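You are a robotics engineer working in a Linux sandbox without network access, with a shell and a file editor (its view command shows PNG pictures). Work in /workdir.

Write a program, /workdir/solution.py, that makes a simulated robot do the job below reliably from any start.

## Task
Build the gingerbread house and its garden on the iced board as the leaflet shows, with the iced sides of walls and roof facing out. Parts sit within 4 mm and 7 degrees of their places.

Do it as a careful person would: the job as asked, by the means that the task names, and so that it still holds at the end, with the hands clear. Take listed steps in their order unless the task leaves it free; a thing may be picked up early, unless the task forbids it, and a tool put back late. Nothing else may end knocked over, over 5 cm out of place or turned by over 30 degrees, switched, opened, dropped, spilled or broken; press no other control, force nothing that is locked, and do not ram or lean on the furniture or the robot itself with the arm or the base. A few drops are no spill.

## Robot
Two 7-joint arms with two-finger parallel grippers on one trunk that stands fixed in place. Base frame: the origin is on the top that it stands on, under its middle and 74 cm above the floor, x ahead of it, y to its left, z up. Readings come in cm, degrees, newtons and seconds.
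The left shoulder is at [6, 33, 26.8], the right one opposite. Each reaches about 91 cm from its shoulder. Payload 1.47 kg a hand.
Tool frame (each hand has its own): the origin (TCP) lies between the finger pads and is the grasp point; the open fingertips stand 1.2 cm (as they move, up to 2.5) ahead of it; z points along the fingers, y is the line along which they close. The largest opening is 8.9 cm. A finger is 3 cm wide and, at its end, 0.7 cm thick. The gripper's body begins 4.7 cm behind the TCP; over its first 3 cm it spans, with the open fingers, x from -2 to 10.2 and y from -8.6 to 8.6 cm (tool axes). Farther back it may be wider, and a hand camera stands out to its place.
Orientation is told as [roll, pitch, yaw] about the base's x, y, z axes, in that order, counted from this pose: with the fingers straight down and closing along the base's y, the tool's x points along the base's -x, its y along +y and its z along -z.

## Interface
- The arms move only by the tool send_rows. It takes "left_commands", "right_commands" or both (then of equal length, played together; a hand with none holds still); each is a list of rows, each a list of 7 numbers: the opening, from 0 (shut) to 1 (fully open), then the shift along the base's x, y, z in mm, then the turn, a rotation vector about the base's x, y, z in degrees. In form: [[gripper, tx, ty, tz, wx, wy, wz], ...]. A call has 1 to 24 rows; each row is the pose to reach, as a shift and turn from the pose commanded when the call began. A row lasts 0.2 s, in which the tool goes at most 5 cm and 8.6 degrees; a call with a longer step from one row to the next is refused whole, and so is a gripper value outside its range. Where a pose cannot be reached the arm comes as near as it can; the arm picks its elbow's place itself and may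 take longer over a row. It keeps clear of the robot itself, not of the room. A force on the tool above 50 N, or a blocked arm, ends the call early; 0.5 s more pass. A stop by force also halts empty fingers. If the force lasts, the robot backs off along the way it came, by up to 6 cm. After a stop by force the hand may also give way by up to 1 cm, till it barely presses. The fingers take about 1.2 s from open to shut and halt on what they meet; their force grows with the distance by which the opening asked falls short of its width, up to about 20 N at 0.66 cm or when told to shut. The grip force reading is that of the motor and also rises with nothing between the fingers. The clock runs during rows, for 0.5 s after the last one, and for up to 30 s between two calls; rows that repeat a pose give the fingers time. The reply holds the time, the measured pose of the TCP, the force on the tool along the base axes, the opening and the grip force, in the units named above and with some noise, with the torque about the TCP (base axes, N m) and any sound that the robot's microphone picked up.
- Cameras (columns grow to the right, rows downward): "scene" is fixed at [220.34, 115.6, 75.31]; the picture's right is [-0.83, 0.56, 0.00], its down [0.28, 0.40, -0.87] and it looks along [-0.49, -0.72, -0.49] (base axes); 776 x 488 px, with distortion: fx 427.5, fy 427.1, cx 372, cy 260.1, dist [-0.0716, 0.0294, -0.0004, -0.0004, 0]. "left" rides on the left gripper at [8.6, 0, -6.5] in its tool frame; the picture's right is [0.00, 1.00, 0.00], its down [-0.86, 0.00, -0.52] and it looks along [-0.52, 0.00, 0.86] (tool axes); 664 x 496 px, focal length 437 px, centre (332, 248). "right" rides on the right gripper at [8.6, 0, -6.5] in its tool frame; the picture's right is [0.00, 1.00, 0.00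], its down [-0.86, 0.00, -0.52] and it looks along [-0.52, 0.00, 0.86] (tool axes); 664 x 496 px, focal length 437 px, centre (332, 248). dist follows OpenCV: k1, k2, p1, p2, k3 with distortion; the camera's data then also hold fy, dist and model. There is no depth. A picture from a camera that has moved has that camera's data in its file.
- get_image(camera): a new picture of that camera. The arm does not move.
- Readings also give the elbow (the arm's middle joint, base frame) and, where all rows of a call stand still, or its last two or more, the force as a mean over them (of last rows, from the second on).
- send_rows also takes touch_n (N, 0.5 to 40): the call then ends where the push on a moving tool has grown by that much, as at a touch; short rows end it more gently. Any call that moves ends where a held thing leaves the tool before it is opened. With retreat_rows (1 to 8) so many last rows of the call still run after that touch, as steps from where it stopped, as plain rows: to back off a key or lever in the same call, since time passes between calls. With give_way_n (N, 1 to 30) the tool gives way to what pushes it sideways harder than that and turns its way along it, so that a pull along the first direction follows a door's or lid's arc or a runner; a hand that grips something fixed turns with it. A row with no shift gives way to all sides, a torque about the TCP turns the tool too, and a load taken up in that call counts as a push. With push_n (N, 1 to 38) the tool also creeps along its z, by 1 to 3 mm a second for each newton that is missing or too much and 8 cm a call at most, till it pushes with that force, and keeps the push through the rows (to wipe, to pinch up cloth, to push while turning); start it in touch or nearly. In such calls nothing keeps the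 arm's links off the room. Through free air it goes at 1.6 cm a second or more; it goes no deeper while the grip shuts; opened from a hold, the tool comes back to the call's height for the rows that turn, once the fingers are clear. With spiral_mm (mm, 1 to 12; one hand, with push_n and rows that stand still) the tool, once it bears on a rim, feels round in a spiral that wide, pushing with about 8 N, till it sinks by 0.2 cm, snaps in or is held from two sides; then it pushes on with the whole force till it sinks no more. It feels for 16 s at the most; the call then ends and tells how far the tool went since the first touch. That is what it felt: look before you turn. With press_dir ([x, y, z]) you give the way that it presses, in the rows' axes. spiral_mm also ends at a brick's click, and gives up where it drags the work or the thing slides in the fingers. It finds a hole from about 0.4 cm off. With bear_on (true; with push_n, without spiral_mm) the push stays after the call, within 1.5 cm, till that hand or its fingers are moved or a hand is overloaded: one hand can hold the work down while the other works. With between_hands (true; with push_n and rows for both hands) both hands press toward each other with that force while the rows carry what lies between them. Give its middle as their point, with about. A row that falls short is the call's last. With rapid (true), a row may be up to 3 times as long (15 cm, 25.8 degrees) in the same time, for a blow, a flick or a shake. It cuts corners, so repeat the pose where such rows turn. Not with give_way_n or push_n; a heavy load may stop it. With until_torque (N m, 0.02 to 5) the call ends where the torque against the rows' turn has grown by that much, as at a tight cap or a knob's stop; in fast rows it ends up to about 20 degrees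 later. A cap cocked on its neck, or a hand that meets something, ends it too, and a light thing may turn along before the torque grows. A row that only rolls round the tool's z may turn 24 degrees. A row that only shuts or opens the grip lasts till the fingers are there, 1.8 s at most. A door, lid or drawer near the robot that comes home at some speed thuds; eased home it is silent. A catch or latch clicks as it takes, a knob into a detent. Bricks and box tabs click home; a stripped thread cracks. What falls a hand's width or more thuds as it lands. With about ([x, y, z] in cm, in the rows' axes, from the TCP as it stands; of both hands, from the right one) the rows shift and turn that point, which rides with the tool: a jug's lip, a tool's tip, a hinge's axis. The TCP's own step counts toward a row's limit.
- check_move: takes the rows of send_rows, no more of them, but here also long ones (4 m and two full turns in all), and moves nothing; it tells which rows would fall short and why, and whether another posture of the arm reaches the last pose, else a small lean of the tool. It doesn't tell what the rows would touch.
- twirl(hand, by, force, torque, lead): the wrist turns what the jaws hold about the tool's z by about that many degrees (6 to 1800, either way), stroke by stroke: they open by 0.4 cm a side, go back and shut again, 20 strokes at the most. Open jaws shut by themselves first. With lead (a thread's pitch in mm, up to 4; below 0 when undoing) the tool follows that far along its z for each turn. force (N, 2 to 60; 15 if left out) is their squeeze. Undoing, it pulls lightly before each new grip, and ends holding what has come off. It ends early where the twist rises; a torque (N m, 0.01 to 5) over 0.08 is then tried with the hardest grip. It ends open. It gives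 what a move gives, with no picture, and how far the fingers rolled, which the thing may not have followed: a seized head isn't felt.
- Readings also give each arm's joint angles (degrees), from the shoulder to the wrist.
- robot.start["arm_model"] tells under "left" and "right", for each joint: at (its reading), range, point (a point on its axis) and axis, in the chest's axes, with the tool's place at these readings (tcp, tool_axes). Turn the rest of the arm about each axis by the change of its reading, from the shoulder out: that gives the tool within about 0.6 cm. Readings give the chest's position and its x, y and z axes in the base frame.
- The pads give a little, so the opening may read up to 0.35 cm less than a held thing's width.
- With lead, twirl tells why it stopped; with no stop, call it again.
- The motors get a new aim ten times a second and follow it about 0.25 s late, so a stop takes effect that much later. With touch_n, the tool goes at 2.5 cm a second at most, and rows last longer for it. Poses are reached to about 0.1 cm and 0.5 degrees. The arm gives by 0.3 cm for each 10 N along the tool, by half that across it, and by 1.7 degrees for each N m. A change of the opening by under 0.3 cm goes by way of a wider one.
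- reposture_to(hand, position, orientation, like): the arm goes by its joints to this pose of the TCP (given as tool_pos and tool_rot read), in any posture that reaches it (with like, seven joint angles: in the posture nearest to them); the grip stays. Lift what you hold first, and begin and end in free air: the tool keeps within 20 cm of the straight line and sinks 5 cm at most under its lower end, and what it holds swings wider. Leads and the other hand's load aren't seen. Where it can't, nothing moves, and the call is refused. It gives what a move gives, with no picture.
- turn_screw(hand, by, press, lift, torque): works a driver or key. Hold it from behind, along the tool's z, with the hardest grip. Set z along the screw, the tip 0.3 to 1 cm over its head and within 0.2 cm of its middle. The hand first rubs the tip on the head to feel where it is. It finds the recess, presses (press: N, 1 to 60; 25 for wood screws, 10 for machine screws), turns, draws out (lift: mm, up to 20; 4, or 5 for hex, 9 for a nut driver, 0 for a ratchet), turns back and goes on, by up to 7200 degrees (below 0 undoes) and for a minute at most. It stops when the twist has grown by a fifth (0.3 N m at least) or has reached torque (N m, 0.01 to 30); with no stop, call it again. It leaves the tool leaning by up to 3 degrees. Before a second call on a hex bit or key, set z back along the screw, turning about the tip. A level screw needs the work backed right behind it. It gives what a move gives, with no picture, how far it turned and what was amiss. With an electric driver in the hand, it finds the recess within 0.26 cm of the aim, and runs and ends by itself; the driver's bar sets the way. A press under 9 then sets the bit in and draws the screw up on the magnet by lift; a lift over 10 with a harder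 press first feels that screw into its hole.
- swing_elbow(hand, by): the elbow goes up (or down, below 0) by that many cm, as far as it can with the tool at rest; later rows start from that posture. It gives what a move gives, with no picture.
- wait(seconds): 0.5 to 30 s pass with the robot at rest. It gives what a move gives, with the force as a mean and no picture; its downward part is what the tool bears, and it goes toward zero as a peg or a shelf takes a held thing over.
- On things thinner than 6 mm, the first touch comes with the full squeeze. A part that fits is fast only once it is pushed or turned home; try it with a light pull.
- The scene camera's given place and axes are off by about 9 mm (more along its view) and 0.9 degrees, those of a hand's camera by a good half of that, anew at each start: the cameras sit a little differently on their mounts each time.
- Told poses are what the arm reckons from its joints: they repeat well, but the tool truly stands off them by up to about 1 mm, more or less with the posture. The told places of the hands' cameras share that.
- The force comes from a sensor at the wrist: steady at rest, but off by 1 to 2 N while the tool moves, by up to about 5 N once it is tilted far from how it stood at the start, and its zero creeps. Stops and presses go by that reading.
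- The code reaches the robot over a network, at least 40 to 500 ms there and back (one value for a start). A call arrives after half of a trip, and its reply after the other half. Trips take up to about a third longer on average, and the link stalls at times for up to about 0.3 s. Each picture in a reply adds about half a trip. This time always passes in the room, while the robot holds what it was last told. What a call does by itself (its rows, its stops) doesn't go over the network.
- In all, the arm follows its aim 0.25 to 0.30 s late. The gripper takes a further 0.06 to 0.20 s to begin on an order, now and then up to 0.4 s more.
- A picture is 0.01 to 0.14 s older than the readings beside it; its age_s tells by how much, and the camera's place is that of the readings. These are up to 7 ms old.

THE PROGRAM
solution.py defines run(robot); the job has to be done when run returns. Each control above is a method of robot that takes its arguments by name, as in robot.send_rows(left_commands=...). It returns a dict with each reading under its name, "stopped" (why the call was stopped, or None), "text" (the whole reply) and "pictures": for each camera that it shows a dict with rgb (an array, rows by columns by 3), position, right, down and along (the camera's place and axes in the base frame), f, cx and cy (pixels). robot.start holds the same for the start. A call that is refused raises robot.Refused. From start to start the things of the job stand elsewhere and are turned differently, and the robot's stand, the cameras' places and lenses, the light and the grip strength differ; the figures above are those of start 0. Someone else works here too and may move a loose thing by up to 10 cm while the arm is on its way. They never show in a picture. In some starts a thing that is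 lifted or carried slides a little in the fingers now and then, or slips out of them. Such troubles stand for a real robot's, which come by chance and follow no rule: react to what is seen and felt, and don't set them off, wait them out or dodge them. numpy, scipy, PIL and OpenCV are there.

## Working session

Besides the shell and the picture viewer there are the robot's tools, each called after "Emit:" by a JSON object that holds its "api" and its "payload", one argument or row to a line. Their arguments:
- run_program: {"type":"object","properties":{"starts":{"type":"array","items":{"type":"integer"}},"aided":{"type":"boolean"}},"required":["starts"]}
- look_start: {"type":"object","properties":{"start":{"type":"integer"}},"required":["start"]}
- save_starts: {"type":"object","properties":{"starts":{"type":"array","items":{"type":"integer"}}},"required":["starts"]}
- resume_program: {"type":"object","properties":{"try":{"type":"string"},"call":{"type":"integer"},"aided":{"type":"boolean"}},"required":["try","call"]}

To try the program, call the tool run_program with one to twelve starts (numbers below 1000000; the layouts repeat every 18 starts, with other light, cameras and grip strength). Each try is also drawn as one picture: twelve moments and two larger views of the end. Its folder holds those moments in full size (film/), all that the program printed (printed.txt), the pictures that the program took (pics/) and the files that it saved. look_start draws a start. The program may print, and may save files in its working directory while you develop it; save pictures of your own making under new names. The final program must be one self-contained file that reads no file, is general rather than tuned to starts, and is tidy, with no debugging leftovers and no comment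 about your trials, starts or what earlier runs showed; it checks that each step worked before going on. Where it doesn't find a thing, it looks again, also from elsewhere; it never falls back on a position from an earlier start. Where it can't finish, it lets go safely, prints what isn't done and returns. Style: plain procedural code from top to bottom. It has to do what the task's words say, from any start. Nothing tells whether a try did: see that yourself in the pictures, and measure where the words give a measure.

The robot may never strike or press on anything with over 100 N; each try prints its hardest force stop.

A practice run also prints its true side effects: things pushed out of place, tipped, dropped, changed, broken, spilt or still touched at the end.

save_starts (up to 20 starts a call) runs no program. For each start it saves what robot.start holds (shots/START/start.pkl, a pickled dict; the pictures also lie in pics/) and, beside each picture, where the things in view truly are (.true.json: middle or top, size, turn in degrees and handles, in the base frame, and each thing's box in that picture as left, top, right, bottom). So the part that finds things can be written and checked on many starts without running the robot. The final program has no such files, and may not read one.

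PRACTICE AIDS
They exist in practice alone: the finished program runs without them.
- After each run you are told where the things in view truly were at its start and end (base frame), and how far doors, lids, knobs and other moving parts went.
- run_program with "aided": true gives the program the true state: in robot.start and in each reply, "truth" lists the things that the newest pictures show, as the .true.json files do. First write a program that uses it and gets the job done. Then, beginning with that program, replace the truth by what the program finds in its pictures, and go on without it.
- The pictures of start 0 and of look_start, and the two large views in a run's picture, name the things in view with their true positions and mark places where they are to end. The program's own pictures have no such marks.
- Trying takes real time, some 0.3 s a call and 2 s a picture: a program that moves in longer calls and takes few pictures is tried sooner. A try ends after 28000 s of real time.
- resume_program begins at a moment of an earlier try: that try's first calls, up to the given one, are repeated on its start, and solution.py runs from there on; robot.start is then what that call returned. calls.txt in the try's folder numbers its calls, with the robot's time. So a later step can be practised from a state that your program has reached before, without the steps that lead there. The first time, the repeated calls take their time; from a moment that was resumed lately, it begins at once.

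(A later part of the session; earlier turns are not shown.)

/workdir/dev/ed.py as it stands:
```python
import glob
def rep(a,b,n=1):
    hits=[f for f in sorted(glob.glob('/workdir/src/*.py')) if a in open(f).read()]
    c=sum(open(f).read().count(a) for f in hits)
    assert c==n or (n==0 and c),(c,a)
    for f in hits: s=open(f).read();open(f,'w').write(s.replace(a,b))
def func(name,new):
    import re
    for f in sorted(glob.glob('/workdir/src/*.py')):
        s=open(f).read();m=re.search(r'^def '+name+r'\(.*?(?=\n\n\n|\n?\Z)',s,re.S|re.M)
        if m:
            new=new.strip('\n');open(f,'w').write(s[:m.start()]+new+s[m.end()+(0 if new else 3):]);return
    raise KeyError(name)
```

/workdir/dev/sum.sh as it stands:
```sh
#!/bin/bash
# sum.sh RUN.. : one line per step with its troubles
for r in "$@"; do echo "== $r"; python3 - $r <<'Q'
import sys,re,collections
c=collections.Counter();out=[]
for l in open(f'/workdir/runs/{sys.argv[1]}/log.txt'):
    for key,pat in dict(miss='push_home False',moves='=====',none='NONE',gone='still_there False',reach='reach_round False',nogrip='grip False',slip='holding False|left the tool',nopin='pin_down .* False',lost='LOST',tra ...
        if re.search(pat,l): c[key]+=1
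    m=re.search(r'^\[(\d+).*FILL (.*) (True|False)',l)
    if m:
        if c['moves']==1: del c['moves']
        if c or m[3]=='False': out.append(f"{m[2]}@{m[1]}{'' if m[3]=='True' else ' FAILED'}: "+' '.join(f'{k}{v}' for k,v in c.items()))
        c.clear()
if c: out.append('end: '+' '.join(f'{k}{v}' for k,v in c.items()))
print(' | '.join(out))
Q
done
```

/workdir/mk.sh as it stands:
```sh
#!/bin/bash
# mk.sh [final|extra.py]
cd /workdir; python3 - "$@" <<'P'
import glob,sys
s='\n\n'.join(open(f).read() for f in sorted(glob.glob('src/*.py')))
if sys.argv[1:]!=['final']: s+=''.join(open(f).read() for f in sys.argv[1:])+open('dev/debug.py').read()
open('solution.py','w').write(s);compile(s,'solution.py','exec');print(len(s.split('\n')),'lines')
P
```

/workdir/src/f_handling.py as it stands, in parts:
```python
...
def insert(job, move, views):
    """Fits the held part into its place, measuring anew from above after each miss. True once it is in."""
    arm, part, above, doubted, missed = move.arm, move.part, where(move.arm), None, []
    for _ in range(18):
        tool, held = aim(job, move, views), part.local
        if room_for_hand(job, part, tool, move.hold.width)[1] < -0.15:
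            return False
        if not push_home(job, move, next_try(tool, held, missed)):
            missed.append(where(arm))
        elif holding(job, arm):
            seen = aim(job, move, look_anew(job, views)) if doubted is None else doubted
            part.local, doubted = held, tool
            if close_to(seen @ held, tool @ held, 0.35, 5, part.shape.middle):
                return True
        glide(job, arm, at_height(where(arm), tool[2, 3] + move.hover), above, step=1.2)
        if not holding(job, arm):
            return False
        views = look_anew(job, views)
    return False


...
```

```bash
cd /workdir && awk '/FILL chimney/{f=1;next} f{print} /FILL left tree foot/{exit}' runs/032_start27/log.txt | grep -v 'line_up\|fit_deck' | cut -c1-190 | head -52; awk '/FILL gable with the doorway/{f=1;next} f{print} /FILL door/{exit}' runs/032_start31/log.txt | grep -v 'line_up\|fit_deck' | cut -c1-190
```

```text
[407 642s/1337 p83] next_move ===== left tree foot left tree foot left w 0.60 0.00 0.00 0.80 gap 2.00 2.00 hover 2.20
[410 648s/1346 p84]   agree still_there tree foot [84] 154/159
[428 672s/1385 p84]   grip True calls 15 0.61 0.59 2.80 | 0 1 0 0 0 3
[429 674s/1390 p84] take True 2.80 true-est [-0.07 -0.04 -0.01] y93 t1
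[434 684s/1420 p86]   hold [86, 85] 33/39 33/40 [0.08 0.   0.09] true-est [-0.09  0.06 -0.  ] y90 t1
[440 691s/1435 p86]     stop send_rows left [48.25, -9.12, 6.49] [-0.3, 0.0, 0.0] 0.61 2.20 stopped in row 7 (left hand): touch 
[440 691s/1435 p86] push_home False [ 0.02 -0.01  0.95]
[443 693s/1443 p88]   hold [87, 88] 33/39 33/40 [ 0.   -0.01 -0.02] true-est [0.01 0.1  0.03] y90 t1
[450 702s/1460 p88]     stop send_rows left [48.3, -9.12, 6.48] [0.0, -0.2, -0.1] 0.61 2.70 stopped in row 7 (left hand): touch 
[450 702s/1460 p88] push_home False [ 0.05 -0.04  0.95]
[453 703s/1470 p90]   hold [89, 90] 33/40 31/39 [ 0.01 -0.03  0.11] true-est [-0.07  0.05  0.02] y91 t0
[459 711s/1488 p90]     stop send_rows left [48.23, -9.07, 6.48] [-0.1, -0.5, 0.1] 0.61 2.60 stopped in row 8 (left hand): touch 
[459 711s/1488 p90] push_home False [-0.   -0.01  0.97]
[462 713s/1497 p92]   hold [91, 92] 30/44 34/40 [0.05 0.03 0.04] true-est [-0.02  0.13  0.03] y90 t0
[472 724s/1520 p92]     stop send_rows left [48.33, -9.0, 6.63] [0.1, -0.1, 0.1] 0.61 3.00 stopped in row 5 (left hand): touch 
[472 724s/1520 p92] push_home False [ 0.07 -0.    1.12]
[475 725s/1527 p94]   hold [93, 94] 29/40 34/40 [-0.04  0.03  0.09] true-est [-0.04  0.1  -0.02] y90 t1
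[481 733s/1543 p94]     stop send_rows left [48.27, -9.02, 6.55] [0.0, -0.3, 0.3] 0.61 2.60 stopped in row 6 (left hand): touch 
[481 733s/1543 p94] push_home False [ 0.01 -0.    1.  ]
[484 734s/1551 p96]   hold [95, 96] 36/43 33/40 [ 0.05 -0.04  0.31] true-est [-0.12  0.11  0.05] y90 t1
[488 740s/1562 p96]     stop send_rows left [48.21, -9.06, 6.56] [-0.1, -0.4, 0.1] 0.61 2.50 stopped in row 5 (left hand): touch 
[488 740s/1562 p96] push_home False [-0.03 -0.03  1.05]
[491 741s/1570 p98]   hold [97, 98] 36/43 33/39 [ 0.01  0.01 -0.06] true-est [-0.05  0.09  0.06] y90 t1
[498 750s/1587 p98]     stop send_rows left [48.2, -9.01, 6.53] [-0.2, -1.5, 0.5] 0.61 2.40 stopped in row 6 (left hand): touch 
[498 750s/1587 p98] push_home False [-0.01 -0.    1.01]
[501 751s/1596 p100]   hold [99, 100] 31/39 33/39 [ 0.01 -0.01  0.58] true-est [-0.04  0.07  0.02] y90 t2
[508 759s/1613 p100]     stop send_rows left [48.36, -9.05, 6.61] [-0.5, -0.1, 0.5] 0.61 3.00 stopped in row 5 (left hand): touch 
[508 759s/1613 p100] push_home False [ 0.06 -0.03  1.08]
[511 761s/1621 p102]   hold [101, 102] 23/43 32/38 [ 0.09 -0.05  0.45] true-est [-0.06  0.08  0.04] y90 t2
[521 772s/1645 p102]     stop send_rows left [48.24, -9.06, 6.44] [-0.1, -0.3, -0.2] 0.61 3.20 stopped in row 7 (left hand): touch 
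[521 772s/1645 p102] push_home False [-0.03 -0.03  0.95]
[524 774s/1653 p104]   hold [103, 104] 12/43 32/39 [-0.01  0.05 -0.07] true-est [-0.05  0.12 -0.01] y90 t2
[531 782s/1669 p104]     stop send_rows left [48.35, -9.02, 6.58] [-0.3, -0.4, 0.3] 0.61 2.90 stopped in row 6 (left hand): touch 
[531 782s/1669 p104] push_home False [-0.01  0.01  1.04]
[534 784s/1676 p106]   hold [105, 106] 41/44 33/38 [ 0.03 -0.05  0.74] true-est [-0.11  0.12  0.01] y91 t2
[542 793s/1692 p106]     stop send_rows left [48.22, -9.12, 6.47] [0.2, -0.7, -0.1] 0.61 3.20 stopped in row 7 (left hand): touch 
[542 793s/1692 p106] push_home False [-0.01 -0.07  1.01]
[545 795s/1697 p108]   hold [107, 108] 28/41 33/38 [-0.02  0.04  0.03] true-est [-0.09  0.08  0.03] y90 t3
[549 801s/1708 p108]     stop send_rows left [48.18, -9.08, 6.43] [0.0, -0.4, 0.0] 0.61 2.90 stopped in row 7 (left hand): touch 
[549 801s/1708 p108] push_home False [-0.03 -0.04  0.94]
[552 803s/1715 p110]   hold [109, 110] 31/40 33/38 [-0.    0.01  0.24] true-est [-0.04  0.12  0.05] y91 t3
[560 812s/1732 p110]     stop send_rows left [48.19, -9.07, 6.48] [-0.1, -0.3, -0.2] 0.61 3.00 stopped in row 7 (left hand): touch 
[560 812s/1732 p110] push_home False [-0.06 -0.02  0.99]
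[563 814s/1739 p112]   hold [111, 112] 20/38 32/38 [-0.06  0.05 -0.31] true-est [-0.07  0.1   0.05] y90 t3
[571 825s/1760 p112]     stop send_rows left [48.17, -9.15, 5.52] [-0.1, -0.1, 0.3] 0.61 3.20 stopped in row 17 (left hand): touch 
[571 825s/1760 p112] push_home True [ 0.    0.   -0.03]
[573 825s/1764 p114]   hold [113, 114] 17/24 15/19 [-0.02  0.02 -0.02] true-est [-0.06  0.08  0.13] y91 t1
[580 837s/1780 p116] put True true-est [-0.18  0.1  -0.01] y91 t0 cpu 11.6
[580 837s/1781 p116]   fit seen_at tree foot [115, 116] 225/239 [-0.01 -0.04 -0.02  0.81 -0.31 -0.48] true-est [-0.17  0.14  0.  ] y91 t0
[580 837s/1781 p116] sits_right True true-est [-0.18  0.1  -0.01] y91 t0
[580 837s/1781 p116] FILL left tree foot True
[259 393s/964 p56] next_move ===== door door left w 0.70 1.00 1.00 2.14 gap 2.10 2.10 hover 11.20
[264 401s/976 p57]   agree still_there door [57] 49/49
[277 418s/1004 p57]   grip True calls 10 0.72 0.64 3.80 | 0 0 4
[278 420s/1007 p57] take True 3.70 true-est [ 0.08  0.1  -0.02] y89 t0
[287 438s/1059 p59]   hold [59, 58] 21/28 23/23 [ 0.14 -0.05  0.21] true-est [-0.06  0.06 -0.  ] y-84 t0
[292 448s/1080 p59]     stop send_rows left [48.33, -8.44, 7.14] [0.2, -0.1, 0.0] 0.68 3.40 stopped in row 6 (left hand): touch 
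[292 448s/1080 p59] push_home False [-0.03  0.02  1.1 ]
[295 451s/1091 p61]   hold [60, 61] 25/28 24/24 [-0.03  0.    0.  ] true-est [ 0.03  0.07 -0.09] y-85 t0
[302 463s/1116 p61]     stop send_rows left [48.43, -8.5, 7.12] [0.0, 0.2, -0.1] 0.72 3.50 stopped in row 6 (left hand): touch 
[302 463s/1116 p61] push_home False [0.04 0.03 1.11]
[305 466s/1126 p63]   hold [62, 63] 23/27 24/24 [-0.01 -0.01 -0.22] true-est [ 0.01  0.04 -0.12] y-84 t0
[310 477s/1148 p63]     stop send_rows left [48.36, -8.47, 7.14] [0.2, 0.3, -0.2] 0.68 3.40 stopped in row 5 (left hand): touch 
[310 477s/1148 p63] push_home False [-0.    0.03  1.11]
[313 480s/1160 p65]   hold [64, 65] 21/27 23/23 [ 0.   -0.01 -0.1 ] true-est [ 0.    0.05 -0.05] y-84 t0
[322 493s/1189 p65]     stop send_rows left [48.38, -8.59, 7.31] [0.3, 0.4, 0.3] 0.72 3.80 stopped in row 4 (left hand): touch 
[322 493s/1189 p65] push_home False [ 0.08 -0.06  1.28]
[325 496s/1199 p67]   hold [66, 67] 24/29 22/22 [0.02 0.01 0.21] true-est [ 0.04  0.02 -0.07] y-84 t0
[333 508s/1225 p67]     stop send_rows left [48.32, -8.51, 7.27] [-0.2, 0.2, -0.2] 0.68 3.80 stopped in row 5 (left hand): touch 
[333 508s/1225 p67] push_home False [ 0.04 -0.02  1.25]
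[336 511s/1235 p69]   hold [68, 69] 24/29 22/22 [ 0.03  0.03 -0.01] true-est [-0.03  0.05 -0.09] y-84 t0
[342 523s/1256 p69]     stop send_rows left [48.36, -8.37, 7.02] [0.2, -0.2, -0.5] 0.72 3.60 stopped in row 6 (left hand): touch 
[342 523s/1256 p69] push_home False [-0.02  0.03  0.99]
[345 526s/1266 p71]   hold [70, 71] 24/27 23/23 [-0.08 -0.03 -0.08] true-est [0.06 0.   0.  ] y-84 t1
[352 537s/1288 p71]     stop send_rows left [48.28, -8.5, 7.23] [-0.1, 0.5, 0.1] 0.72 3.80 stopped in row 4 (left hand): touch 
[352 537s/1288 p71] push_home False [ 0.01 -0.02  1.21]
[355 540s/1295 p73]   hold [72, 73] 24/27 26/26 [-0.05  0.01  0.07] true-est [ 0.03  0.02 -0.1 ] y-84 t1
[359 550s/1311 p73]     stop send_rows left [48.44, -8.55, 7.28] [0.1, -0.1, 0.3] 0.72 3.60 stopped in row 6 (left hand): touch 
[359 550s/1311 p73] push_home False [0.03 0.   1.26]
[362 553s/1317 p75]   hold [74, 75] 24/27 24/24 [ 0.06 -0.03  0.05] true-est [ 0.03  0.01 -0.02] y-84 t1
[371 566s/1338 p75]     stop send_rows left [48.41, -8.58, 7.28] [-0.1, 0.2, 0.5] 0.68 3.70 stopped in row 4 (left hand): touch 
[371 566s/1338 p75] push_home False [ 0.   -0.06  1.28]
[374 569s/1346 p77]   hold [76, 77] 25/28 24/24 [ 0.02  0.03 -0.02] true-est [ 0.04  0.03 -0.  ] y-84 t0
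[379 580s/1366 p77]     stop send_rows left [48.24, -8.48, 7.12] [0.1, 0.0, 0.5] 0.72 3.80 stopped in row 6 (left hand): touch 
[379 580s/1366 p77] push_home False [0.03 0.01 1.09]
[382 583s/1375 p79]   hold [78, 79] 24/27 24/24 [-0.03 -0.   -0.09] true-est [ 0.02  0.01 -0.  ] y-84 t1
[391 596s/1403 p79]     stop send_rows left [48.4, -8.51, 7.26] [0.1, 0.2, 0.3] 0.72 2.90 stopped in row 5 (left hand): touch 
[391 596s/1403 p79] push_home False [-0.01 -0.06  1.23]
[394 599s/1413 p81]   hold [80, 81] 24/27 23/24 [ 0.01 -0.09  0.46] true-est [ 0.08 -0.03 -0.03] y-84 t0
[404 616s/1446 p81]     stop send_rows left [48.42, -8.46, 6.09] [-0.2, 0.2, 0.6] 0.72 3.00 stopped in row 16 (left hand): touch 
[404 616s/1446 p81] push_home True [ 0.01 -0.01  0.13]
[406 616s/1450 p83]   hold [82, 83] 8/13 5/6 [ 0.01 -0.01  0.07] true-est [-0.04  0.01 -0.15] y-84 t0
[415 628s/1474 p85] put True true-est [ 0.01 -0.03 -0.02] y-84 t0 cpu 11.2
[415 628s/1474 p85]   fit seen_at door [84, 85] 55/59 [-0.03 -0.03 -0.02 -0.17  1.41  1.72] true-est [0.04 0.01 0.01] y-84 t0
[415 628s/1474 p85] sits_right True true-est [ 0.01 -0.03 -0.02] y-84 t0
[415 628s/1474 p85] FILL door True
```

```bash
cd /workdir && python3 - <<'E'
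exec(open('dev/ed.py').read())
rep('    for _ in range(18):\n        tool, held','    for _ in range(24):\n        tool, held',1)
E
export OMP_NUM_THREADS=1 OPENBLAS_NUM_THREADS=1; (timeout 500 python3 dev/t10.py 5 9 15 8 > v/a.txt &  timeout 500 python3 -u dev/t9.py 0 4 5 8 9 12 13 17 1 3 11 15 > v/b.txt; wait); cat v/a.txt; cut -c1-420 v/b.txt
```

```text
5 l w1 c0.5 t6.5>g_ 72s l w1 c0.2 t3.3>g 12s l w1 c0.0 t0.7>b 0s | l w1 c0.2 t1.5>g 11s l w1 c0.0 t1.1>b 0s |
9 l w1 c0.2 t1.5>g 11s l w1 c0.0 t0.7>b 0s | l w3 c1.0 t5.7>g 14s l w1 c0.0 t1.1>b 0s |
15 l w1 c0.6 t1.8>g 13s l w1 c0.0 t1.5>b 0s | l w1 c0.0 t6.0>g_ 72s l w1 c1.0 t7.1>b 1s |
8 l w1 c1.0 t5.5>g 15s l w1 c0.5 t4.2>b 1s | l w1 c0.0 t7.1>g_ 117s l w1 c0.6 t3.5>g 16s l w1 c0.5 t2.5>b 1s |
0 12 bable:r0.0/0.0/1.0 waall:r0.0/0.0/0.8 waall:r0.0/0.0/0.8 frble:r0.0/0.0/0.7 dooor:l1.5/1.5/2.7 rooof:r0.0/0.2/1.3 rooof:l0.0/3.6/4.2 chney:NONE troot:l0.0/0.0/0.8 troot:l0.0/0.0/1.0 trtip:l0.0/1.5/2.6 trtip:l0.0/1.5/3.0 caane:NONE caane:NONE orrop:l0.0/1.2/2.0 purop:l0.0/1.2/1.9 purop:l0.0/1.2/1.9 orrop:l0.0/1.2/3.4
4 12 bable:r0.5/0.5/1.7 waall:r0.0/0.0/0.8 waall:r0.0/0.0/0.9 frble:r0.0/0.0/1.0 dooor:l1.0/1.0/1.9 rooof:r0.0/0.2/1.0 rooof:r0.5/4.1/5.2 chney:l0.3/0.3/1.1 troot:r0.0/0.0/0.9 troot:l0.0/0.0/0.8 trtip:r0.0/1.5/2.2 trtip:r0.0/1.5/2.7 caane:NONE caane:NONE orrop:l0.0/1.2/2.2 purop:l0.0/1.2/2.1 purop:l0.0/1.2/1.9 orrop:l0.0/1.2/2.0
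5 12 bable:r0.0/0.0/1.1 waall:r0.0/0.0/1.1 waall:r0.0/0.0/1.0 frble:r1.0/1.0/1.9 dooor:l1.0/1.0/1.7 rooof:r0.5/0.7/1.9 rooof:l0.0/3.6/4.9 chney:l0.0/0.0/0.9 troot:r0.0/0.0/0.8 troot:l0.0/0.0/0.8 trtip:r0.0/1.5/2.3 trtip:l0.0/1.5/2.5 caane:NONE caane:NONE orrop:l0.0/1.2/1.8 purop:l0.0/1.2/2.1 purop:l0.0/1.2/2.1 orrop:l0.0/1.2/1.7
8 13 bable:r0.0/0.0/0.9 waall:r0.0/0.0/1.5 waall:r0.0/0.0/0.8 frble:r0.0/0.0/0.8 dooor:r1.5/1.5/2.4 rooof:r0.0/0.2/1.1 rooof:r0.5/4.1/4.5 chney:r0.5/0.5/1.1 troot:l0.0/0.0/0.9 troot:r0.0/0.0/0.9 trtip:l0.0/1.5/2.7 trtip:r0.0/1.5/2.3 caane:NONE caane:NONE orrop:r0.0/1.2/1.8 purop:l0.0/1.2/2.1 purop:r0.0/1.2/1.9 orrop:l0.0/1.2/5.0
9 12 bable:r0.5/0.5/1.9 waall:r0.0/0.0/1.5 waall:r0.0/0.0/0.9 frble:r0.0/0.0/1.1 dooor:l1.0/1.0/1.8 rooof:r0.5/0.7/1.8 rooof:l0.5/4.1/5.1 chney:l0.5/0.5/1.8 troot:l0.0/0.0/0.7 troot:l0.0/0.0/0.8 trtip:r0.0/1.5/2.5 trtip:l0.0/1.5/2.4 caane:NONE caane:NONE orrop:l0.0/1.2/1.8 purop:l0.0/1.2/2.2 purop:l0.0/1.2/2.1 orrop:l0.0/1.2/1.8
12 12 bable:r0.0/0.0/1.7 waall:r1.0/1.0/2.3 waall:r0.0/0.0/1.5 frble:r0.5/0.5/1.4 dooor:l1.0/1.0/1.7 rooof:r0.5/0.7/1.7 rooof:l0.5/4.1/5.3 chney:l0.5/0.5/1.4 troot:r0.0/0.0/0.9 troot:l0.0/0.0/0.7 trtip:r0.0/1.5/2.4 trtip:l0.0/1.5/2.5 caane:NONE caane:NONE orrop:l0.0/1.2/2.0 purop:l0.0/1.2/2.2 purop:l0.0/1.2/2.1 orrop:l0.0/1.2/1.7
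13 12 bable:r0.0/0.0/1.6 waall:r0.0/0.0/1.8 waall:r0.5/0.5/1.7 frble:r0.0/0.0/1.3 dooor:l1.0/1.0/2.2 rooof:r1.0/1.2/3.8 rooof:l0.0/3.6/5.0 chney:l0.0/0.0/0.9 troot:l0.0/0.0/1.0 troot:l0.0/0.0/1.1 trtip:l0.0/1.5/2.5 trtip:r0.5/2.0/3.0 caane:NONE caane:l0.6/0.6/2.1 orrop:l0.0/1.2/1.9 purop:l0.0/1.2/2.1 purop:l0.0/1.2/2.1 orrop:l0.0/1.2/2.1
17 13 bable:r0.0/0.0/1.3 waall:r0.0/0.0/1.6 waall:r0.0/0.0/1.0 frble:r0.5/0.5/1.3 dooor:l1.0/1.0/2.2 rooof:r0.5/0.7/2.5 rooof:r0.0/3.6/5.0 chney:NONE troot:r0.0/0.0/1.0 troot:l0.0/0.0/1.7 trtip:l0.0/1.5/2.5 trtip:r0.0/1.5/2.9 caane:NONE caane:NONE orrop:l0.0/1.2/1.9 purop:l0.0/1.2/2.1 purop:l0.0/1.2/2.2 orrop:l0.0/1.2/2.4
1 11 bable:r0.0/0.0/1.1 waall:r0.5/0.5/1.0 waall:r0.0/0.0/0.9 frble:r0.0/0.0/0.8 dooor:l1.0/1.0/1.6 rooof:r0.5/0.7/2.0 rooof:l0.0/3.6/4.4 chney:l0.5/0.5/1.3 troot:l0.0/0.0/0.7 troot:l0.0/0.0/0.8 trtip:l0.0/1.5/2.5 trtip:l0.0/1.5/2.4 caane:NONE caane:NONE orrop:l0.0/1.2/1.8 purop:l0.0/1.2/2.1 purop:l0.0/1.2/2.1 orrop:l0.0/1.2/1.7
3 11 bable:r0.0/0.0/0.8 waall:r0.0/0.0/0.8 waall:r0.0/0.0/0.7 frble:r0.0/0.0/0.9 dooor:l1.0/1.0/1.7 rooof:r0.0/0.2/1.1 rooof:l0.5/4.1/5.1 chney:NONE troot:r0.0/0.0/0.9 troot:l0.0/0.0/0.7 trtip:r0.0/1.5/2.2 trtip:l0.0/1.5/2.4 caane:NONE caane:NONE orrop:l0.0/1.2/2.0 purop:l0.0/1.2/2.2 purop:l0.0/1.2/2.1 orrop:l0.0/1.2/1.8
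11 12 bable:r0.0/0.0/1.0 waall:r0.0/0.0/1.2 waall:r0.0/0.0/0.8 frble:r0.0/0.0/0.7 dooor:l1.0/1.0/2.1 rooof:r1.0/1.2/2.1 rooof:r0.0/3.6/4.6 chney:l0.0/0.2/1.1 troot:l0.0/0.0/1.0 troot:l0.0/0.0/1.0 trtip:l0.0/1.5/2.5 trtip:l0.0/1.5/2.8 caane:NONE caane:l0.6/1.3/2.9 orrop:l0.0/1.2/1.8 purop:l0.0/1.2/2.1 purop:l0.0/1.2/2.0 orrop:l0.0/1.2/2.0
15 12 bable:r0.0/0.0/0.8 waall:r0.0/0.0/0.7 waall:r0.0/0.0/0.9 frble:r0.0/0.0/1.0 dooor:l1.0/1.0/1.7 rooof:l0.5/0.7/1.7 rooof:l0.0/3.6/4.3 chney:l0.5/0.5/1.6 troot:l0.0/0.0/0.8 troot:l0.0/0.0/0.9 trtip:l0.0/1.5/2.5 trtip:l0.0/2.0/3.0 caane:NONE caane:NONE orrop:l0.0/1.2/1.8 purop:l0.0/1.2/2.2 purop:l0.0/1.2/1.8 orrop:l0.0/1.2/2.2
```

```bash
cd /workdir && ./mk.sh && python3 dev/lint.py && timeout 560 python3 dev/smoke.py 023_start7 | tail -3; cp -r src keep/src_033
```

```text
2137 lines
unused []
long []
The house and its garden are built.
[719 0s/183 p162] END
```

Emit:
{"api": "run_program", "payload": {
  "starts": [56,60,61,64,65,68,69,71]
}}

```text
start 56: the program ran to its end; ended at 1696 s after 1021 calls; force stops 0; side effects: none; picture: runs/033_start56/film.png
truly, at the start (base frame, cm): iced board middle [45.0, -7.2, 0.9], turned 92.0 degrees; gable with doorway middle [42.2, -44.2, 6.2], turned 89.0 degrees; gable with window middle [34.8, -44.0, 6.2], turned 89.0 degrees; red door cookie middle [45.8, 30.2, 3.2], turned 85.0 degrees; chimney cookie middle [26.2, 36.4, 2.1], turned -10.0 degrees; side wall cookie middle [50.2, -44.4, 3.8], turned 89.0 degrees; roof cookie middle [42.6, -30.2, 4.4], turned 89.0 degrees; tree cookie with a foot middle [44.2, 17.3, 3.6], turned 85.0 degrees; tree cookie with a tip middle [38.2, 17.8, 3.8], turned 85.0 degrees; candy cane middle [58.6, 13.8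, 0.5], turned 156.0 degrees; side wall cookie middle [50.6, -30.4, 3.8], turned 89.0 degrees; roof cookie middle [35.1, -30.1, 4.4], turned 89.0 degrees; tree cookie with a foot middle [44.7, 23.7, 3.6], turned 85.0 degrees; tree cookie with a tip middle [38.8, 24.3, 3.8], turned 85.0 degrees; candy cane middle [27.7, 31.0, 0.5], turned -112.0 degrees; gumdrop middle [53.7, 22.9, 3.3], turned 85.0 degrees
truly, at the end (base frame, cm): iced board middle [45.0, -7.2, 0.9], turned 92.0 degrees; gable with doorway middle [45.7, -7.1, 6.2], turned 92.0 degrees; gable with window middle [37.4, -7.4, 6.2], turned -88.0 degrees; red door cookie middle [47.8, -5.2, 3.2], turned 2.0 degrees; chimney cookie middle [41.5, -7.3, 13.6], turned -88.0 degrees; side wall cookie middle [41.7, -11.9, 3.8], turned 2.0 degrees; roof cookie middle [42.3, -10.6, 9.5], turned 2.0 degrees; tree cookie with a foot middle [49.8, -16.5, 3.6], turned 92.0 degrees; tree cookie with a tip middle [49.8, -16.5, 5.0], turned 2.0 degrees; candy cane middle [39.2, 4.1, 4.6], turned 91.0 degrees; side wall cookie middle [41.4, -2.6, 3.8], turned -178.0 degrees; roof cookie middle [41.6, -3.9, 9.5], turned -178.0 degrees; tree cookie with a foot middle [49.3, 2.5, 3.6], turned 92.0 degrees; tree cookie with a tip middle [49.3, 2.5, 5.0], turned 2.0 degrees; candy cane middle [39.9, -18.7, 4.6], turned -89.0 degrees; gumdrop middle [52.9, -12.3, 2.1], turned 92.0 degrees
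The house and its garden are built.
[1021 1696s/3677 p218] END

start 60: the program ran to its end; ended at 1636 s after 997 calls; force stops 0; side effects: none; picture: runs/033_start60/film.png
truly, at the start (base frame, cm): iced board middle [54.2, 20.2, 0.9], turned 80.0 degrees; gable with doorway middle [48.2, -17.6, 6.2], turned 93.0 degrees; gable with window middle [40.7, -18.0, 6.2], turned 93.0 degrees; red door cookie middle [50.0, 54.5, 3.2], turned 90.0 degrees; chimney cookie middle [55.0, 27.2, 3.9], turned -122.0 degrees; side wall cookie middle [56.2, -17.1, 3.8], turned 93.0 degrees; roof cookie middle [47.4, -3.6, 4.4], turned 93.0 degrees; tree cookie with a foot middle [49.5, 41.5, 3.6], turned 90.0 degrees; tree cookie with a tip middle [43.5, 41.5, 3.8], turned 90.0 degrees; candy cane middle [31.4, 62.6, 0.5], turned 143.0 degrees; side wall cookie middle [55.4, -3.1, 3.8], turned 93.0 degrees; roof cookie middle [39.9, -4.0, 4.4], turned 93.0 degrees; tree cookie with a foot middle [49.5, 48.0, 3.6], turned 90.0 degrees; tree cookie with a tip middle [43.5, 48.0, 3.8], turned 90.0 degrees; candy cane middle [33.5, 56.7, 0.5], turned -144.0 degrees; gumdrop middle [58.5, 48.0, 3.3], turned 90.0 degrees
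truly, at the end (base frame, cm): iced board middle [54.2, 20.2, 0.9], turned 80.0 degrees; gable with doorway middle [54.8, 20.1, 6.2], turned 80.0 degrees; gable with window middle [46.6, 21.4, 6.2], turned -100.0 degrees; red door cookie middle [57.2, 21.5, 3.2], turned -10.0 degrees; chimney cookie middle [55.1, 27.9, 3.9], turned -128.0 degrees; side wall cookie middle [49.9, 16.2, 3.8], turned -10.0 degrees; roof cookie middle [50.1, 17.5, 9.5], turned -10.0 degrees; tree cookie with a foot middle [56.9, 10.1, 3.6], turned 80.0 degrees; tree cookie with a tip middle [56.9, 10.1, 5.0], turned -10.0 degrees; candy cane middle [50.7, 32.3, 4.6], turned 79.0 degrees; side wall cookie middle [51.5, 25.3, 3.8], turned 170.0 degrees; roof cookie middle [51.3, 24.0, 9.5], turned 170.0 degrees; tree cookie with a foot middle [60.2, 28.8, 3.6], turned -100.0 degrees; tree cookie with a tip middle [60.1, 28.9, 5.0], turned 170.0 degrees; candy cane middle [46.8, 9.9, 4.6], turned -100.0 degrees; gumdrop middle [60.9, 13.6, 2.1], turned -160.0 degrees
FAILED chimney
Not done: chimney
[997 1636s/3610 p221] END

start 61: the program ran to its end; ended at 1722 s after 1026 calls; force stops 0; side effects: none; picture: runs/033_start61/film.png
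truly, at the start (base frame, cm): iced board middle [43.0, -3.0, 0.9], turned 90.0 degrees; gable with doorway middle [47.4, -40.4, 6.2], turned 92.0 degrees; gable with window middle [39.9, -40.6, 6.2], turned 92.0 degrees; red door cookie middle [43.6, 31.8, 3.2], turned 83.0 degrees; chimney cookie middle [62.9, 23.1, 2.1], turned -84.0 degrees; side wall cookie middle [55.4, -40.2, 3.8], turned 92.0 degrees; roof cookie middle [47.0, -26.4, 4.4], turned 92.0 degrees; tree cookie with a foot middle [41.6, 19.0, 3.6], turned 83.0 degrees; tree cookie with a tip middle [35.7, 19.6, 3.8], turned 83.0 degrees; candy cane middle [58.5, 9.9, 0.5], turned 110.0 degrees; side wall cookie middle [55.0, -26.2, 3.8], turned 92.0 degrees; roof cookie middle [39.5, -26.6, 4.4], turned 92.0 degrees; tree cookie with a foot middle [42.4, 25.4, 3.6], turned 83.0 degrees; tree cookie with a tip middle [36.4, 26.1, 3.8], turned 83.0 degrees; candy cane middle [44.7, 10.7, 1.6], turned -144.0 degrees; gumdrop middle [51.3, 24.4, 3.3], turned 83.0 degrees
truly, at the end (base frame, cm): iced board middle [43.0, -3.0, 0.9], turned 90.0 degrees; gable with doorway middle [43.7, -3.0, 6.2], turned 90.0 degrees; gable with window middle [35.4, -3.0, 6.2], turned -90.0 degrees; red door cookie middle [45.8, -1.2, 3.2], turned 0.0 degrees; chimney cookie middle [39.5, -3.0, 13.6], turned 90.0 degrees; roof cookie middle [39.6, -6.4, 9.5], turned 0.0 degrees; tree cookie with a foot middle [47.5, -12.5, 3.6], turned 90.0 degrees; tree cookie with a tip middle [47.5, -12.4, 5.0], turned 0.0 degrees; candy cane middle [37.5, -14.4, 4.6], turned -90.0 degrees; side wall cookie middle [39.5, 1.7, 3.8], turned 180.0 degrees; roof cookie middle [39.5, 0.3, 9.5], turned -180.0 degrees; tree cookie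 with a foot middle [47.6, 6.5, 3.6], turned -90.0 degrees; tree cookie with a tip middle [47.6, 6.5, 5.0], turned -180.0 degrees; candy cane middle [37.5, 8.4, 4.6], turned 90.0 degrees; gumdrop middle [50.8, -8.4, 2.1], turned 90.0 degrees; gumdrop middle [50.9, -4.8, 2.1], turned -143.0 degrees
The house and its garden are built.
[1026 1722s/3504 p222] END

start 64: the program ran to its end; ended at 162 s after 83 calls; force stops 0; side effects: none; picture: runs/033_start64/film.png
truly, at the start (base frame, cm): iced board middle [41.7, -3.0, 0.9], turned 92.0 degrees; gable with doorway middle [41.3, -41.5, 6.2], turned 88.0 degrees; gable with window middle [33.8, -41.2, 6.2], turned 88.0 degrees; red door cookie middle [44.2, 36.9, 3.2], turned 76.0 degrees; chimney cookie middle [31.7, 42.3, 1.9], turned -54.0 degrees; side wall cookie middle [49.3, -41.9, 3.8], turned 88.0 degrees; roof cookie middle [41.9, -27.5, 4.4], turned 88.0 degrees; tree cookie with a foot middle [40.6, 24.5, 3.6], turned 76.0 degrees; tree cookie with a tip middle [34.7, 25.9, 3.8], turned 76.0 degrees; candy cane middle [59.9, 8.2, 0.5], turned -73.0 degrees; side wall cookie middle [49.9, -27.9, 3.8], turned 88.0 degrees; roof cookie middle [34.4, -27.2, 4.4], turned 88.0 degrees; tree cookie with a foot middle [42.2, 30.8, 3.6], turned 76.0 degrees; tree cookie with a tip middle [36.3, 32.2, 3.8], turned 76.0 degrees; candy cane middle [30.5, 34.4, 0.5], turned -41.0 degrees; gumdrop middle [50.9, 28.6, 3.3], turned 76.0 degrees
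truly, at the end (base frame, cm): iced board middle [41.7, -3.0, 0.9], turned 92.0 degrees; gable with doorway middle [41.3, -41.5, 6.2], turned 88.0 degrees; gable with window middle [33.8, -41.2, 6.2], turned 88.0 degrees; red door cookie middle [44.2, 36.9, 3.2], turned 76.0 degrees; chimney cookie middle [31.7, 42.3, 1.9], turned -54.0 degrees; side wall cookie middle [49.3, -41.9, 3.8], turned 88.0 degrees; roof cookie middle [41.9, -27.5, 4.4], turned 88.0 degrees; tree cookie with a foot middle [40.6, 24.5, 3.6], turned 76.0 degrees; tree cookie with a tip middle [34.7, 25.9, 3.8], turned 76.0 degrees; candy cane middle [59.9, 8.2, 0.5], turned -73.0 degrees; side wall cookie middle [49.9, -27.9, 3.8], turned 88.0 degrees; roof cookie middle [34.4, -27.2, 4.4], turned 88.0 degrees; tree cookie with a foot middle [42.2, 30.8, 3.6], turned 76.0 degrees; tree cookie with a tip middle [36.3, 32.2, 3.8], turned 76.0 degrees; candy cane middle [30.5, 34.4, 0.5], turned -41.0 degrees; gumdrop middle [50.9, 28.6, 3.3], turned 76.0 degrees
Not done: gable with the window, left wall, right wall, gable with the doorway, door, left roof, right roof, chimney, left tree foot, right tree foot, left tree tip, right tree tip, left candy cane, right candy cane, gumdrop 1, gumdrop 2, gumdrop 3, gumdrop 4
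[83 162s/294 p33] END

start 65: the program ran to its end; ended at 1370 s after 891 calls; force stops 0; side effects: none; picture: runs/033_start65/film.png
truly, at the start (base frame, cm): iced board middle [48.7, 2.0, 0.9], turned -3.0 degrees; gable with doorway middle [41.8, -34.0, 6.2], turned 70.0 degrees; gable with window middle [34.7, -31.5, 6.2], turned 70.0 degrees; red door cookie middle [45.0, 34.5, 3.2], turned 90.0 degrees; chimney cookie middle [55.0, 47.2, 2.1], turned 72.0 degrees; roof cookie middle [46.6, -20.9, 4.4], turned 70.0 degrees; tree cookie with a foot middle [44.5, 21.5, 3.6], turned 90.0 degrees; tree cookie with a tip middle [38.5, 21.5, 3.8], turned 90.0 degrees; candy cane middle [58.6, 40.9, 2.3], turned -68.0 degrees; side wall cookie middle [54.1, -23.7, 3.8], turned 70.0 degrees; roof cookie middle [39.6, -18.3, 4.4], turned 70.0 degrees; tree cookie with a foot middle [44.5, 28.0, 3.6], turned 90.0 degrees; tree cookie with a tip middle [38.5, 28.0, 3.8], turned 90.0 degrees; candy cane middle [33.5, 40.5, 0.5], turned 15.0 degrees; gumdrop middle [53.5, 28.0, 3.3], turned 90.0 degrees; gumdrop middle [53.5, 22.0, 3.3], turned 90.0 degrees
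truly, at the end (base frame, cm): iced board middle [48.7, 2.0, 0.9], turned -3.0 degrees; gable with doorway middle [48.7, 1.4, 6.2], turned -3.0 degrees; gable with window middle [49.2, 9.7, 6.2], turned 177.0 degrees; red door cookie middle [50.3, -0.9, 3.2], turned -93.0 degrees; chimney cookie middle [48.9, 5.5, 13.6], turned 177.0 degrees; side wall cookie middle [44.3, 5.7, 3.8], turned -93.0 degrees; roof cookie middle [45.6, 5.7, 9.5], turned -93.0 degrees; tree cookie with a foot middle [39.0, -1.9, 3.6], turned 177.0 degrees; tree cookie with a tip middle [39.0, -1.9, 5.0], turned -93.0 degrees; candy cane middle [37.7, 8.1, 4.6], turned 177.0 degrees; side wall cookie middle [53.5, 5.3, 3.8], turned 87.0 degrees; roof cookie middle [52.2, 5.3, 9.5], turned 87.0 degrees; tree cookie with a foot middle [57.9, -3.0, 3.6], turned 177.0 degrees; tree cookie with a tip middle [57.9, -3.0, 5.0], turned -93.0 degrees; candy cane middle [60.4, 6.9, 4.6], turned -4.0 degrees; gumdrop middle [42.9, -5.5, 2.1], turned -3.0 degrees
The house and its garden are built.
[891 1370s/2666 p166] END

start 68: the program ran to its end; ended at 1703 s after 1112 calls; force stops 0; side effects: gh drop0 on the floor; picture: runs/033_start68/film.png
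truly, at the start (base frame, cm): iced board middle [48.8, -14.1, 0.9], turned 91.0 degrees; gable with doorway middle [42.9, -54.4, 6.2], turned 99.0 degrees; gable with window middle [35.4, -55.5, 6.2], turned 99.0 degrees; red door cookie middle [45.0, 19.5, 3.2], turned 90.0 degrees; chimney cookie middle [40.8, 32.5, 1.3], turned 171.0 degrees; side wall cookie middle [50.8, -53.2, 3.8], turned 99.0 degrees; roof cookie middle [40.8, -40.5, 4.4], turned 99.0 degrees; tree cookie with a foot middle [44.5, 6.5, 3.6], turned 90.0 degrees; tree cookie with a tip middle [38.5, 6.5, 3.8], turned 90.0 degrees; candy cane middle [34.2, 3.8, 0.5], turned -19.0 degrees; side wall cookie middle [48.7, -39.4, 3.8], turned 99.0 degrees; roof cookie middle [33.4, -41.7, 4.4], turned 99.0 degrees; tree cookie with a foot middle [44.5, 13.0, 3.6], turned 90.0 degrees; tree cookie with a tip middle [38.5, 13.0, 3.8], turned 90.0 degrees; candy cane middle [59.8, 7.2, 0.5], turned 174.0 degrees; gumdrop middle [53.5, 13.0, 3.3], turned 90.0 degrees
truly, at the end (base frame, cm): iced board middle [48.8, -14.1, 0.9], turned 91.0 degrees; gable with doorway middle [49.5, -14.1, 6.2], turned 91.0 degrees; gable with window middle [41.2, -14.2, 6.2], turned -89.0 degrees; red door cookie middle [51.5, -12.3, 3.2], turned -179.0 degrees; chimney cookie middle [45.3, -14.2, 13.6], turned 91.0 degrees; side wall cookie middle [45.3, -18.8, 3.8], turned 1.0 degrees; roof cookie middle [45.5, -17.5, 9.5], turned 1.0 degrees; tree cookie with a foot middle [53.4, -23.5, 3.6], turned 91.0 degrees; tree cookie with a tip middle [53.4, -23.4, 5.0], turned 1.0 degrees; candy cane middle [43.5, -25.6, 4.6], turned -89.0 degrees; side wall cookie middle [45.2, -9.5, 3.8], turned -179.0 degrees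; roof cookie middle [45.2, -10.8, 9.5], turned -179.0 degrees; tree cookie with a foot middle [53.1, -4.4, 3.6], turned 91.0 degrees; tree cookie with a tip middle [53.1, -4.4, 5.0], turned 1.0 degrees; candy cane middle [43.1, -2.8, 4.6], turned 91.0 degrees; gumdrop middle [56.6, -15.8, 2.1], turned 92.0 degrees
FAILED gumdrop 1
FAILED gumdrop 4
Not done: gumdrop 1, gumdrop 4
[1112 1703s/3753 p248] END

start 69: the program ran to its end; ended at 1445 s after 939 calls; force stops 0; side effects: none; picture: runs/033_start69/film.png
truly, at the start (base frame, cm): iced board middle [48.3, 6.4, 0.9], turned 83.0 degrees; gable with doorway middle [45.0, -32.3, 6.2], turned 98.0 degrees; gable with window middle [37.6, -33.4, 6.2], turned 98.0 degrees; red door cookie middle [45.0, 39.5, 3.2], turned 90.0 degrees; chimney cookie middle [55.1, 52.1, 2.1], turned 79.0 degrees; side wall cookie middle [52.9, -31.1, 3.8], turned 98.0 degrees; roof cookie middle [42.9, -18.4, 4.4], turned 98.0 degrees; tree cookie with a foot middle [44.5, 26.5, 3.6], turned 90.0 degrees; tree cookie with a tip middle [38.5, 26.5, 3.8], turned 90.0 degrees; candy cane middle [62.6, 35.3, 0.5], turned 11.0 degrees; side wall cookie middle [50.9, -17.2, 3.8], turned 98.0 degrees; roof cookie middle [35.5, -19.5, 4.4], turned 98.0 degrees; tree cookie with a foot middle [44.5, 33.0, 3.6], turned 90.0 degrees; tree cookie with a tip middle [38.5, 33.0, 3.8], turned 90.0 degrees; candy cane middle [21.5, 36.9, 0.5], turned -79.0 degrees; gumdrop middle [53.5, 33.0, 3.3], turned 90.0 degrees
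truly, at the end (base frame, cm): iced board middle [48.3, 6.4, 0.9], turned 83.0 degrees; gable with doorway middle [48.9, 6.3, 6.2], turned 83.0 degrees; gable with window middle [40.7, 7.3, 6.2], turned -97.0 degrees; red door cookie middle [51.3, 7.9, 3.2], turned -7.0 degrees; chimney cookie middle [44.9, 6.8, 13.6], turned -97.0 degrees; roof cookie middle [44.4, 3.5, 9.5], turned -7.0 degrees; tree cookie with a foot middle [51.7, -3.5, 3.6], turned 83.0 degrees; tree cookie with a tip middle [51.7, -3.5, 5.0], turned 174.0 degrees; candy cane middle [44.2, 18.2, 4.7], turned 80.0 degrees; side wall cookie middle [45.3, 11.4, 3.8], turned 174.0 degrees; roof cookie middle [45.3, 10.1, 9.5], turned 173.0 degrees; tree cookie with a foot middle [53.9, 15.3, 3.6], turned 83.0 degrees; tree cookie with a tip middle [53.9, 15.2, 5.0], turned -7.0 degrees; candy cane middle [41.5, -4.3, 4.6], turned -96.0 degrees; gumdrop middle [55.4, 0.0, 2.1], turned -112.0 degrees; gumdrop middle [55.8, 3.7, 2.1], turned -157.0 degrees
The house and its garden are built.
[939 1444s/2933 p192] END

start 71: the program ran to its end; ended at 1603 s after 973 calls; force stops 0; side effects: none; picture: runs/033_start71/film.png
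truly, at the start (base frame, cm): iced board middle [48.0, -6.7, 0.9], turned -6.0 degrees; gable with doorway middle [41.5, -41.1, 6.2], turned 90.0 degrees; gable with window middle [34.0, -41.1, 6.2], turned 90.0 degrees; red door cookie middle [45.0, 29.5, 3.2], turned 90.0 degrees; chimney cookie middle [61.7, 22.4, 1.9], turned -11.0 degrees; side wall cookie middle [49.5, -41.0, 3.8], turned 90.0 degrees; roof cookie middle [41.4, -27.1, 4.4], turned 90.0 degrees; tree cookie with a foot middle [44.5, 16.5, 3.6], turned 90.0 degrees; tree cookie with a tip middle [38.5, 16.5, 3.8], turned 90.0 degrees; candy cane middle [27.2, 32.4, 0.5], turned -169.0 degrees; side wall cookie middle [49.4, -27.0, 3.8], turned 90.0 degrees; roof cookie middle [33.9, -27.1, 4.4], turned 90.0 degrees; tree cookie with a foot middle [44.5, 23.0, 3.6], turned 90.0 degrees; tree cookie with a tip middle [38.5, 23.0, 3.8], turned 90.0 degrees; candy cane middle [62.2, 12.6, 0.5], turned -22.0 degrees; gumdrop middle [53.5, 23.0, 3.3], turned 90.0 degrees
truly, at the end (base frame, cm): iced board middle [48.0, -6.7, 0.9], turned -6.0 degrees; gable with doorway middle [47.9, -7.4, 6.2], turned -6.0 degrees; gable with window middle [48.7, 0.9, 6.2], turned 175.0 degrees; red door cookie middle [49.5, -9.6, 3.2], turned -96.0 degrees; chimney cookie middle [48.3, -3.2, 13.6], turned -6.0 degrees; roof cookie middle [45.0, -2.9, 9.5], turned -96.0 degrees; tree cookie with a foot middle [38.1, -10.3, 3.6], turned -5.0 degrees; tree cookie with a tip middle [38.0, -10.3, 5.0], turned -95.0 degrees; candy cane middle [37.2, -0.1, 4.6], turned 174.0 degrees; side wall cookie middle [52.9, -3.6, 3.8], turned 84.0 degrees; roof cookie middle [51.6, -3.6, 9.5], turned 84.0 degrees; tree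 cookie with a foot middle [57.1, -12.1, 3.6], turned 174.0 degrees; tree cookie with a tip middle [57.1, -12.0, 5.0], turned -95.0 degrees; candy cane middle [59.9, -2.3, 4.6], turned -5.0 degrees; gumdrop middle [45.5, -14.3, 2.1], turned 176.0 degrees; gumdrop middle [49.1, -14.6, 2.1], turned -65.0 degrees
The house and its garden are built.
[973 1603s/3146 p183] END
```

```bash
cd /workdir; dev/sum.sh 033_start{56,60,61,65,68,69,71}; cut -c1-220 runs/033_start64/log.txt
```

```text
== 033_start56
left roof@320: nopin1 | chimney@442: moves2 reach1 nopin1 | right tree foot@539: miss1 | left candy cane@712: moves2 refused1 | right candy cane@812: moves3 side1 | gumdrop 2@885: miss1 | gumdrop 4@1010: moves3 slip3 unput1 nopin1 refused1 | end: nopin1
== 033_start60
gable with the window@159: leant3 nopin5 blocked1 travel1 off1 lost1 | left wall@216: blocked1 leant3 miss2 | right wall@275: leant3 miss2 | chimney@513 FAILED: leant3 off2 nopin3 lost1 moves2 none2 blocked1 travel1 | left candy cane@789: moves2 off1 | right candy cane@823: leant1 refused1 | gumdrop 1@881: miss3
== 033_start61
gable with the window@124: moves2 slip2 travel1 unput1 | left wall@185: miss2 | gable with the doorway@264: off1 | right roof@406: off1 | chimney@484: moves2 reach1 nopin2 | right tree foot@588: miss1 | right tree tip@712: moves3 reach2 | left candy cane@793: nopin1 moves2 | right candy cane@858: moves2 | gumdrop 2@942: moves2 nogrip1 off1 | gumdrop 4@1017: miss1 | end: off1
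== 033_start65
gable with the doorway@239: miss1 | right tree foot@526: off1 recentre1 | left candy cane@708: moves2 | gumdrop 4@885: travel1
== 033_start68
right wall@189: off1 | gable with the doorway@250: off1 miss2 | left tree foot@495: miss4 | left candy cane@749: moves3 | right candy cane@882: moves4 slip2 travel1 unput1 nopin1 | gumdrop 1@972 FAILED: moves3 thud1 slip3 unput1 travel1 nopin1 lost2 none2 | gumdrop 4@1103 FAILED: lost2 moves2 none2
== 033_start69
door@285: miss1 | right tree foot@509: miss2 | left candy cane@723: moves3 refused1 | right candy cane@775: refused2 | gumdrop 1@825: moves2 gone1 reach1 nopin1 | gumdrop 4@933: miss1
== 033_start71
gable with the window@115: off1 miss1 | left wall@158: off1 | chimney@440: moves2 nopin1 | right tree foot@548: off1 | left candy cane@765: moves2 | right candy cane@826: moves2
[10 13s/24 p3] locate 0.35 [28.8 -1.6] 92.00 cpu 2.9
[27 40s/68 p10] locate 0.35 [28.8 -1.2] 92.00 cpu 3.3
[27 40s/69 p10] locate 0.26 [41.2 -3.2] 92.00
[27 40s/72 p10] locate 0.42 [45.6 33.2] -104.00 cpu 2.1
[27 40s/76 p10] locate 0.64 [45.6 33.2] 76.00 cpu 3.2
[41 72s/124 p16] locate 0.35 [28.8 -1.2] 92.00 cpu 3.4
[41 72s/126 p16] locate 0.27 [41.2 -3.2] 92.00
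[41 72s/129 p16] locate 0.42 [45.6 33.2] -104.00 cpu 2.4
[41 72s/133 p16] locate 0.66 [45.6 33.2] 76.00 cpu 3.1
[51 92s/164 p20] locate 0.32 [29.2 -1.6] 92.00 cpu 2.8
[68 117s/214 p27] locate 0.30 [28.8 -1.6] 92.00 cpu 3.5
[68 117s/215 p27] locate 0.20 [41.6 -3.2] 92.00
[68 117s/218 p27] locate 0.41 [46.  33.6] 76.00 cpu 2.2
[68 117s/223 p27] locate 0.68 [46.  33.6] 76.00 cpu 3.1
[82 149s/273 p33] locate 0.30 [28.8 -1.6] 92.00 cpu 3.3
[82 149s/275 p33] locate 0.22 [41.6 -3.2] 92.00
[82 149s/278 p33] locate 0.42 [46.  33.6] 76.00 cpu 2.2
[82 149s/282 p33] locate 0.68 [46.  33.2] 76.00 cpu 3.2
[83 162s/294 p33] END
```

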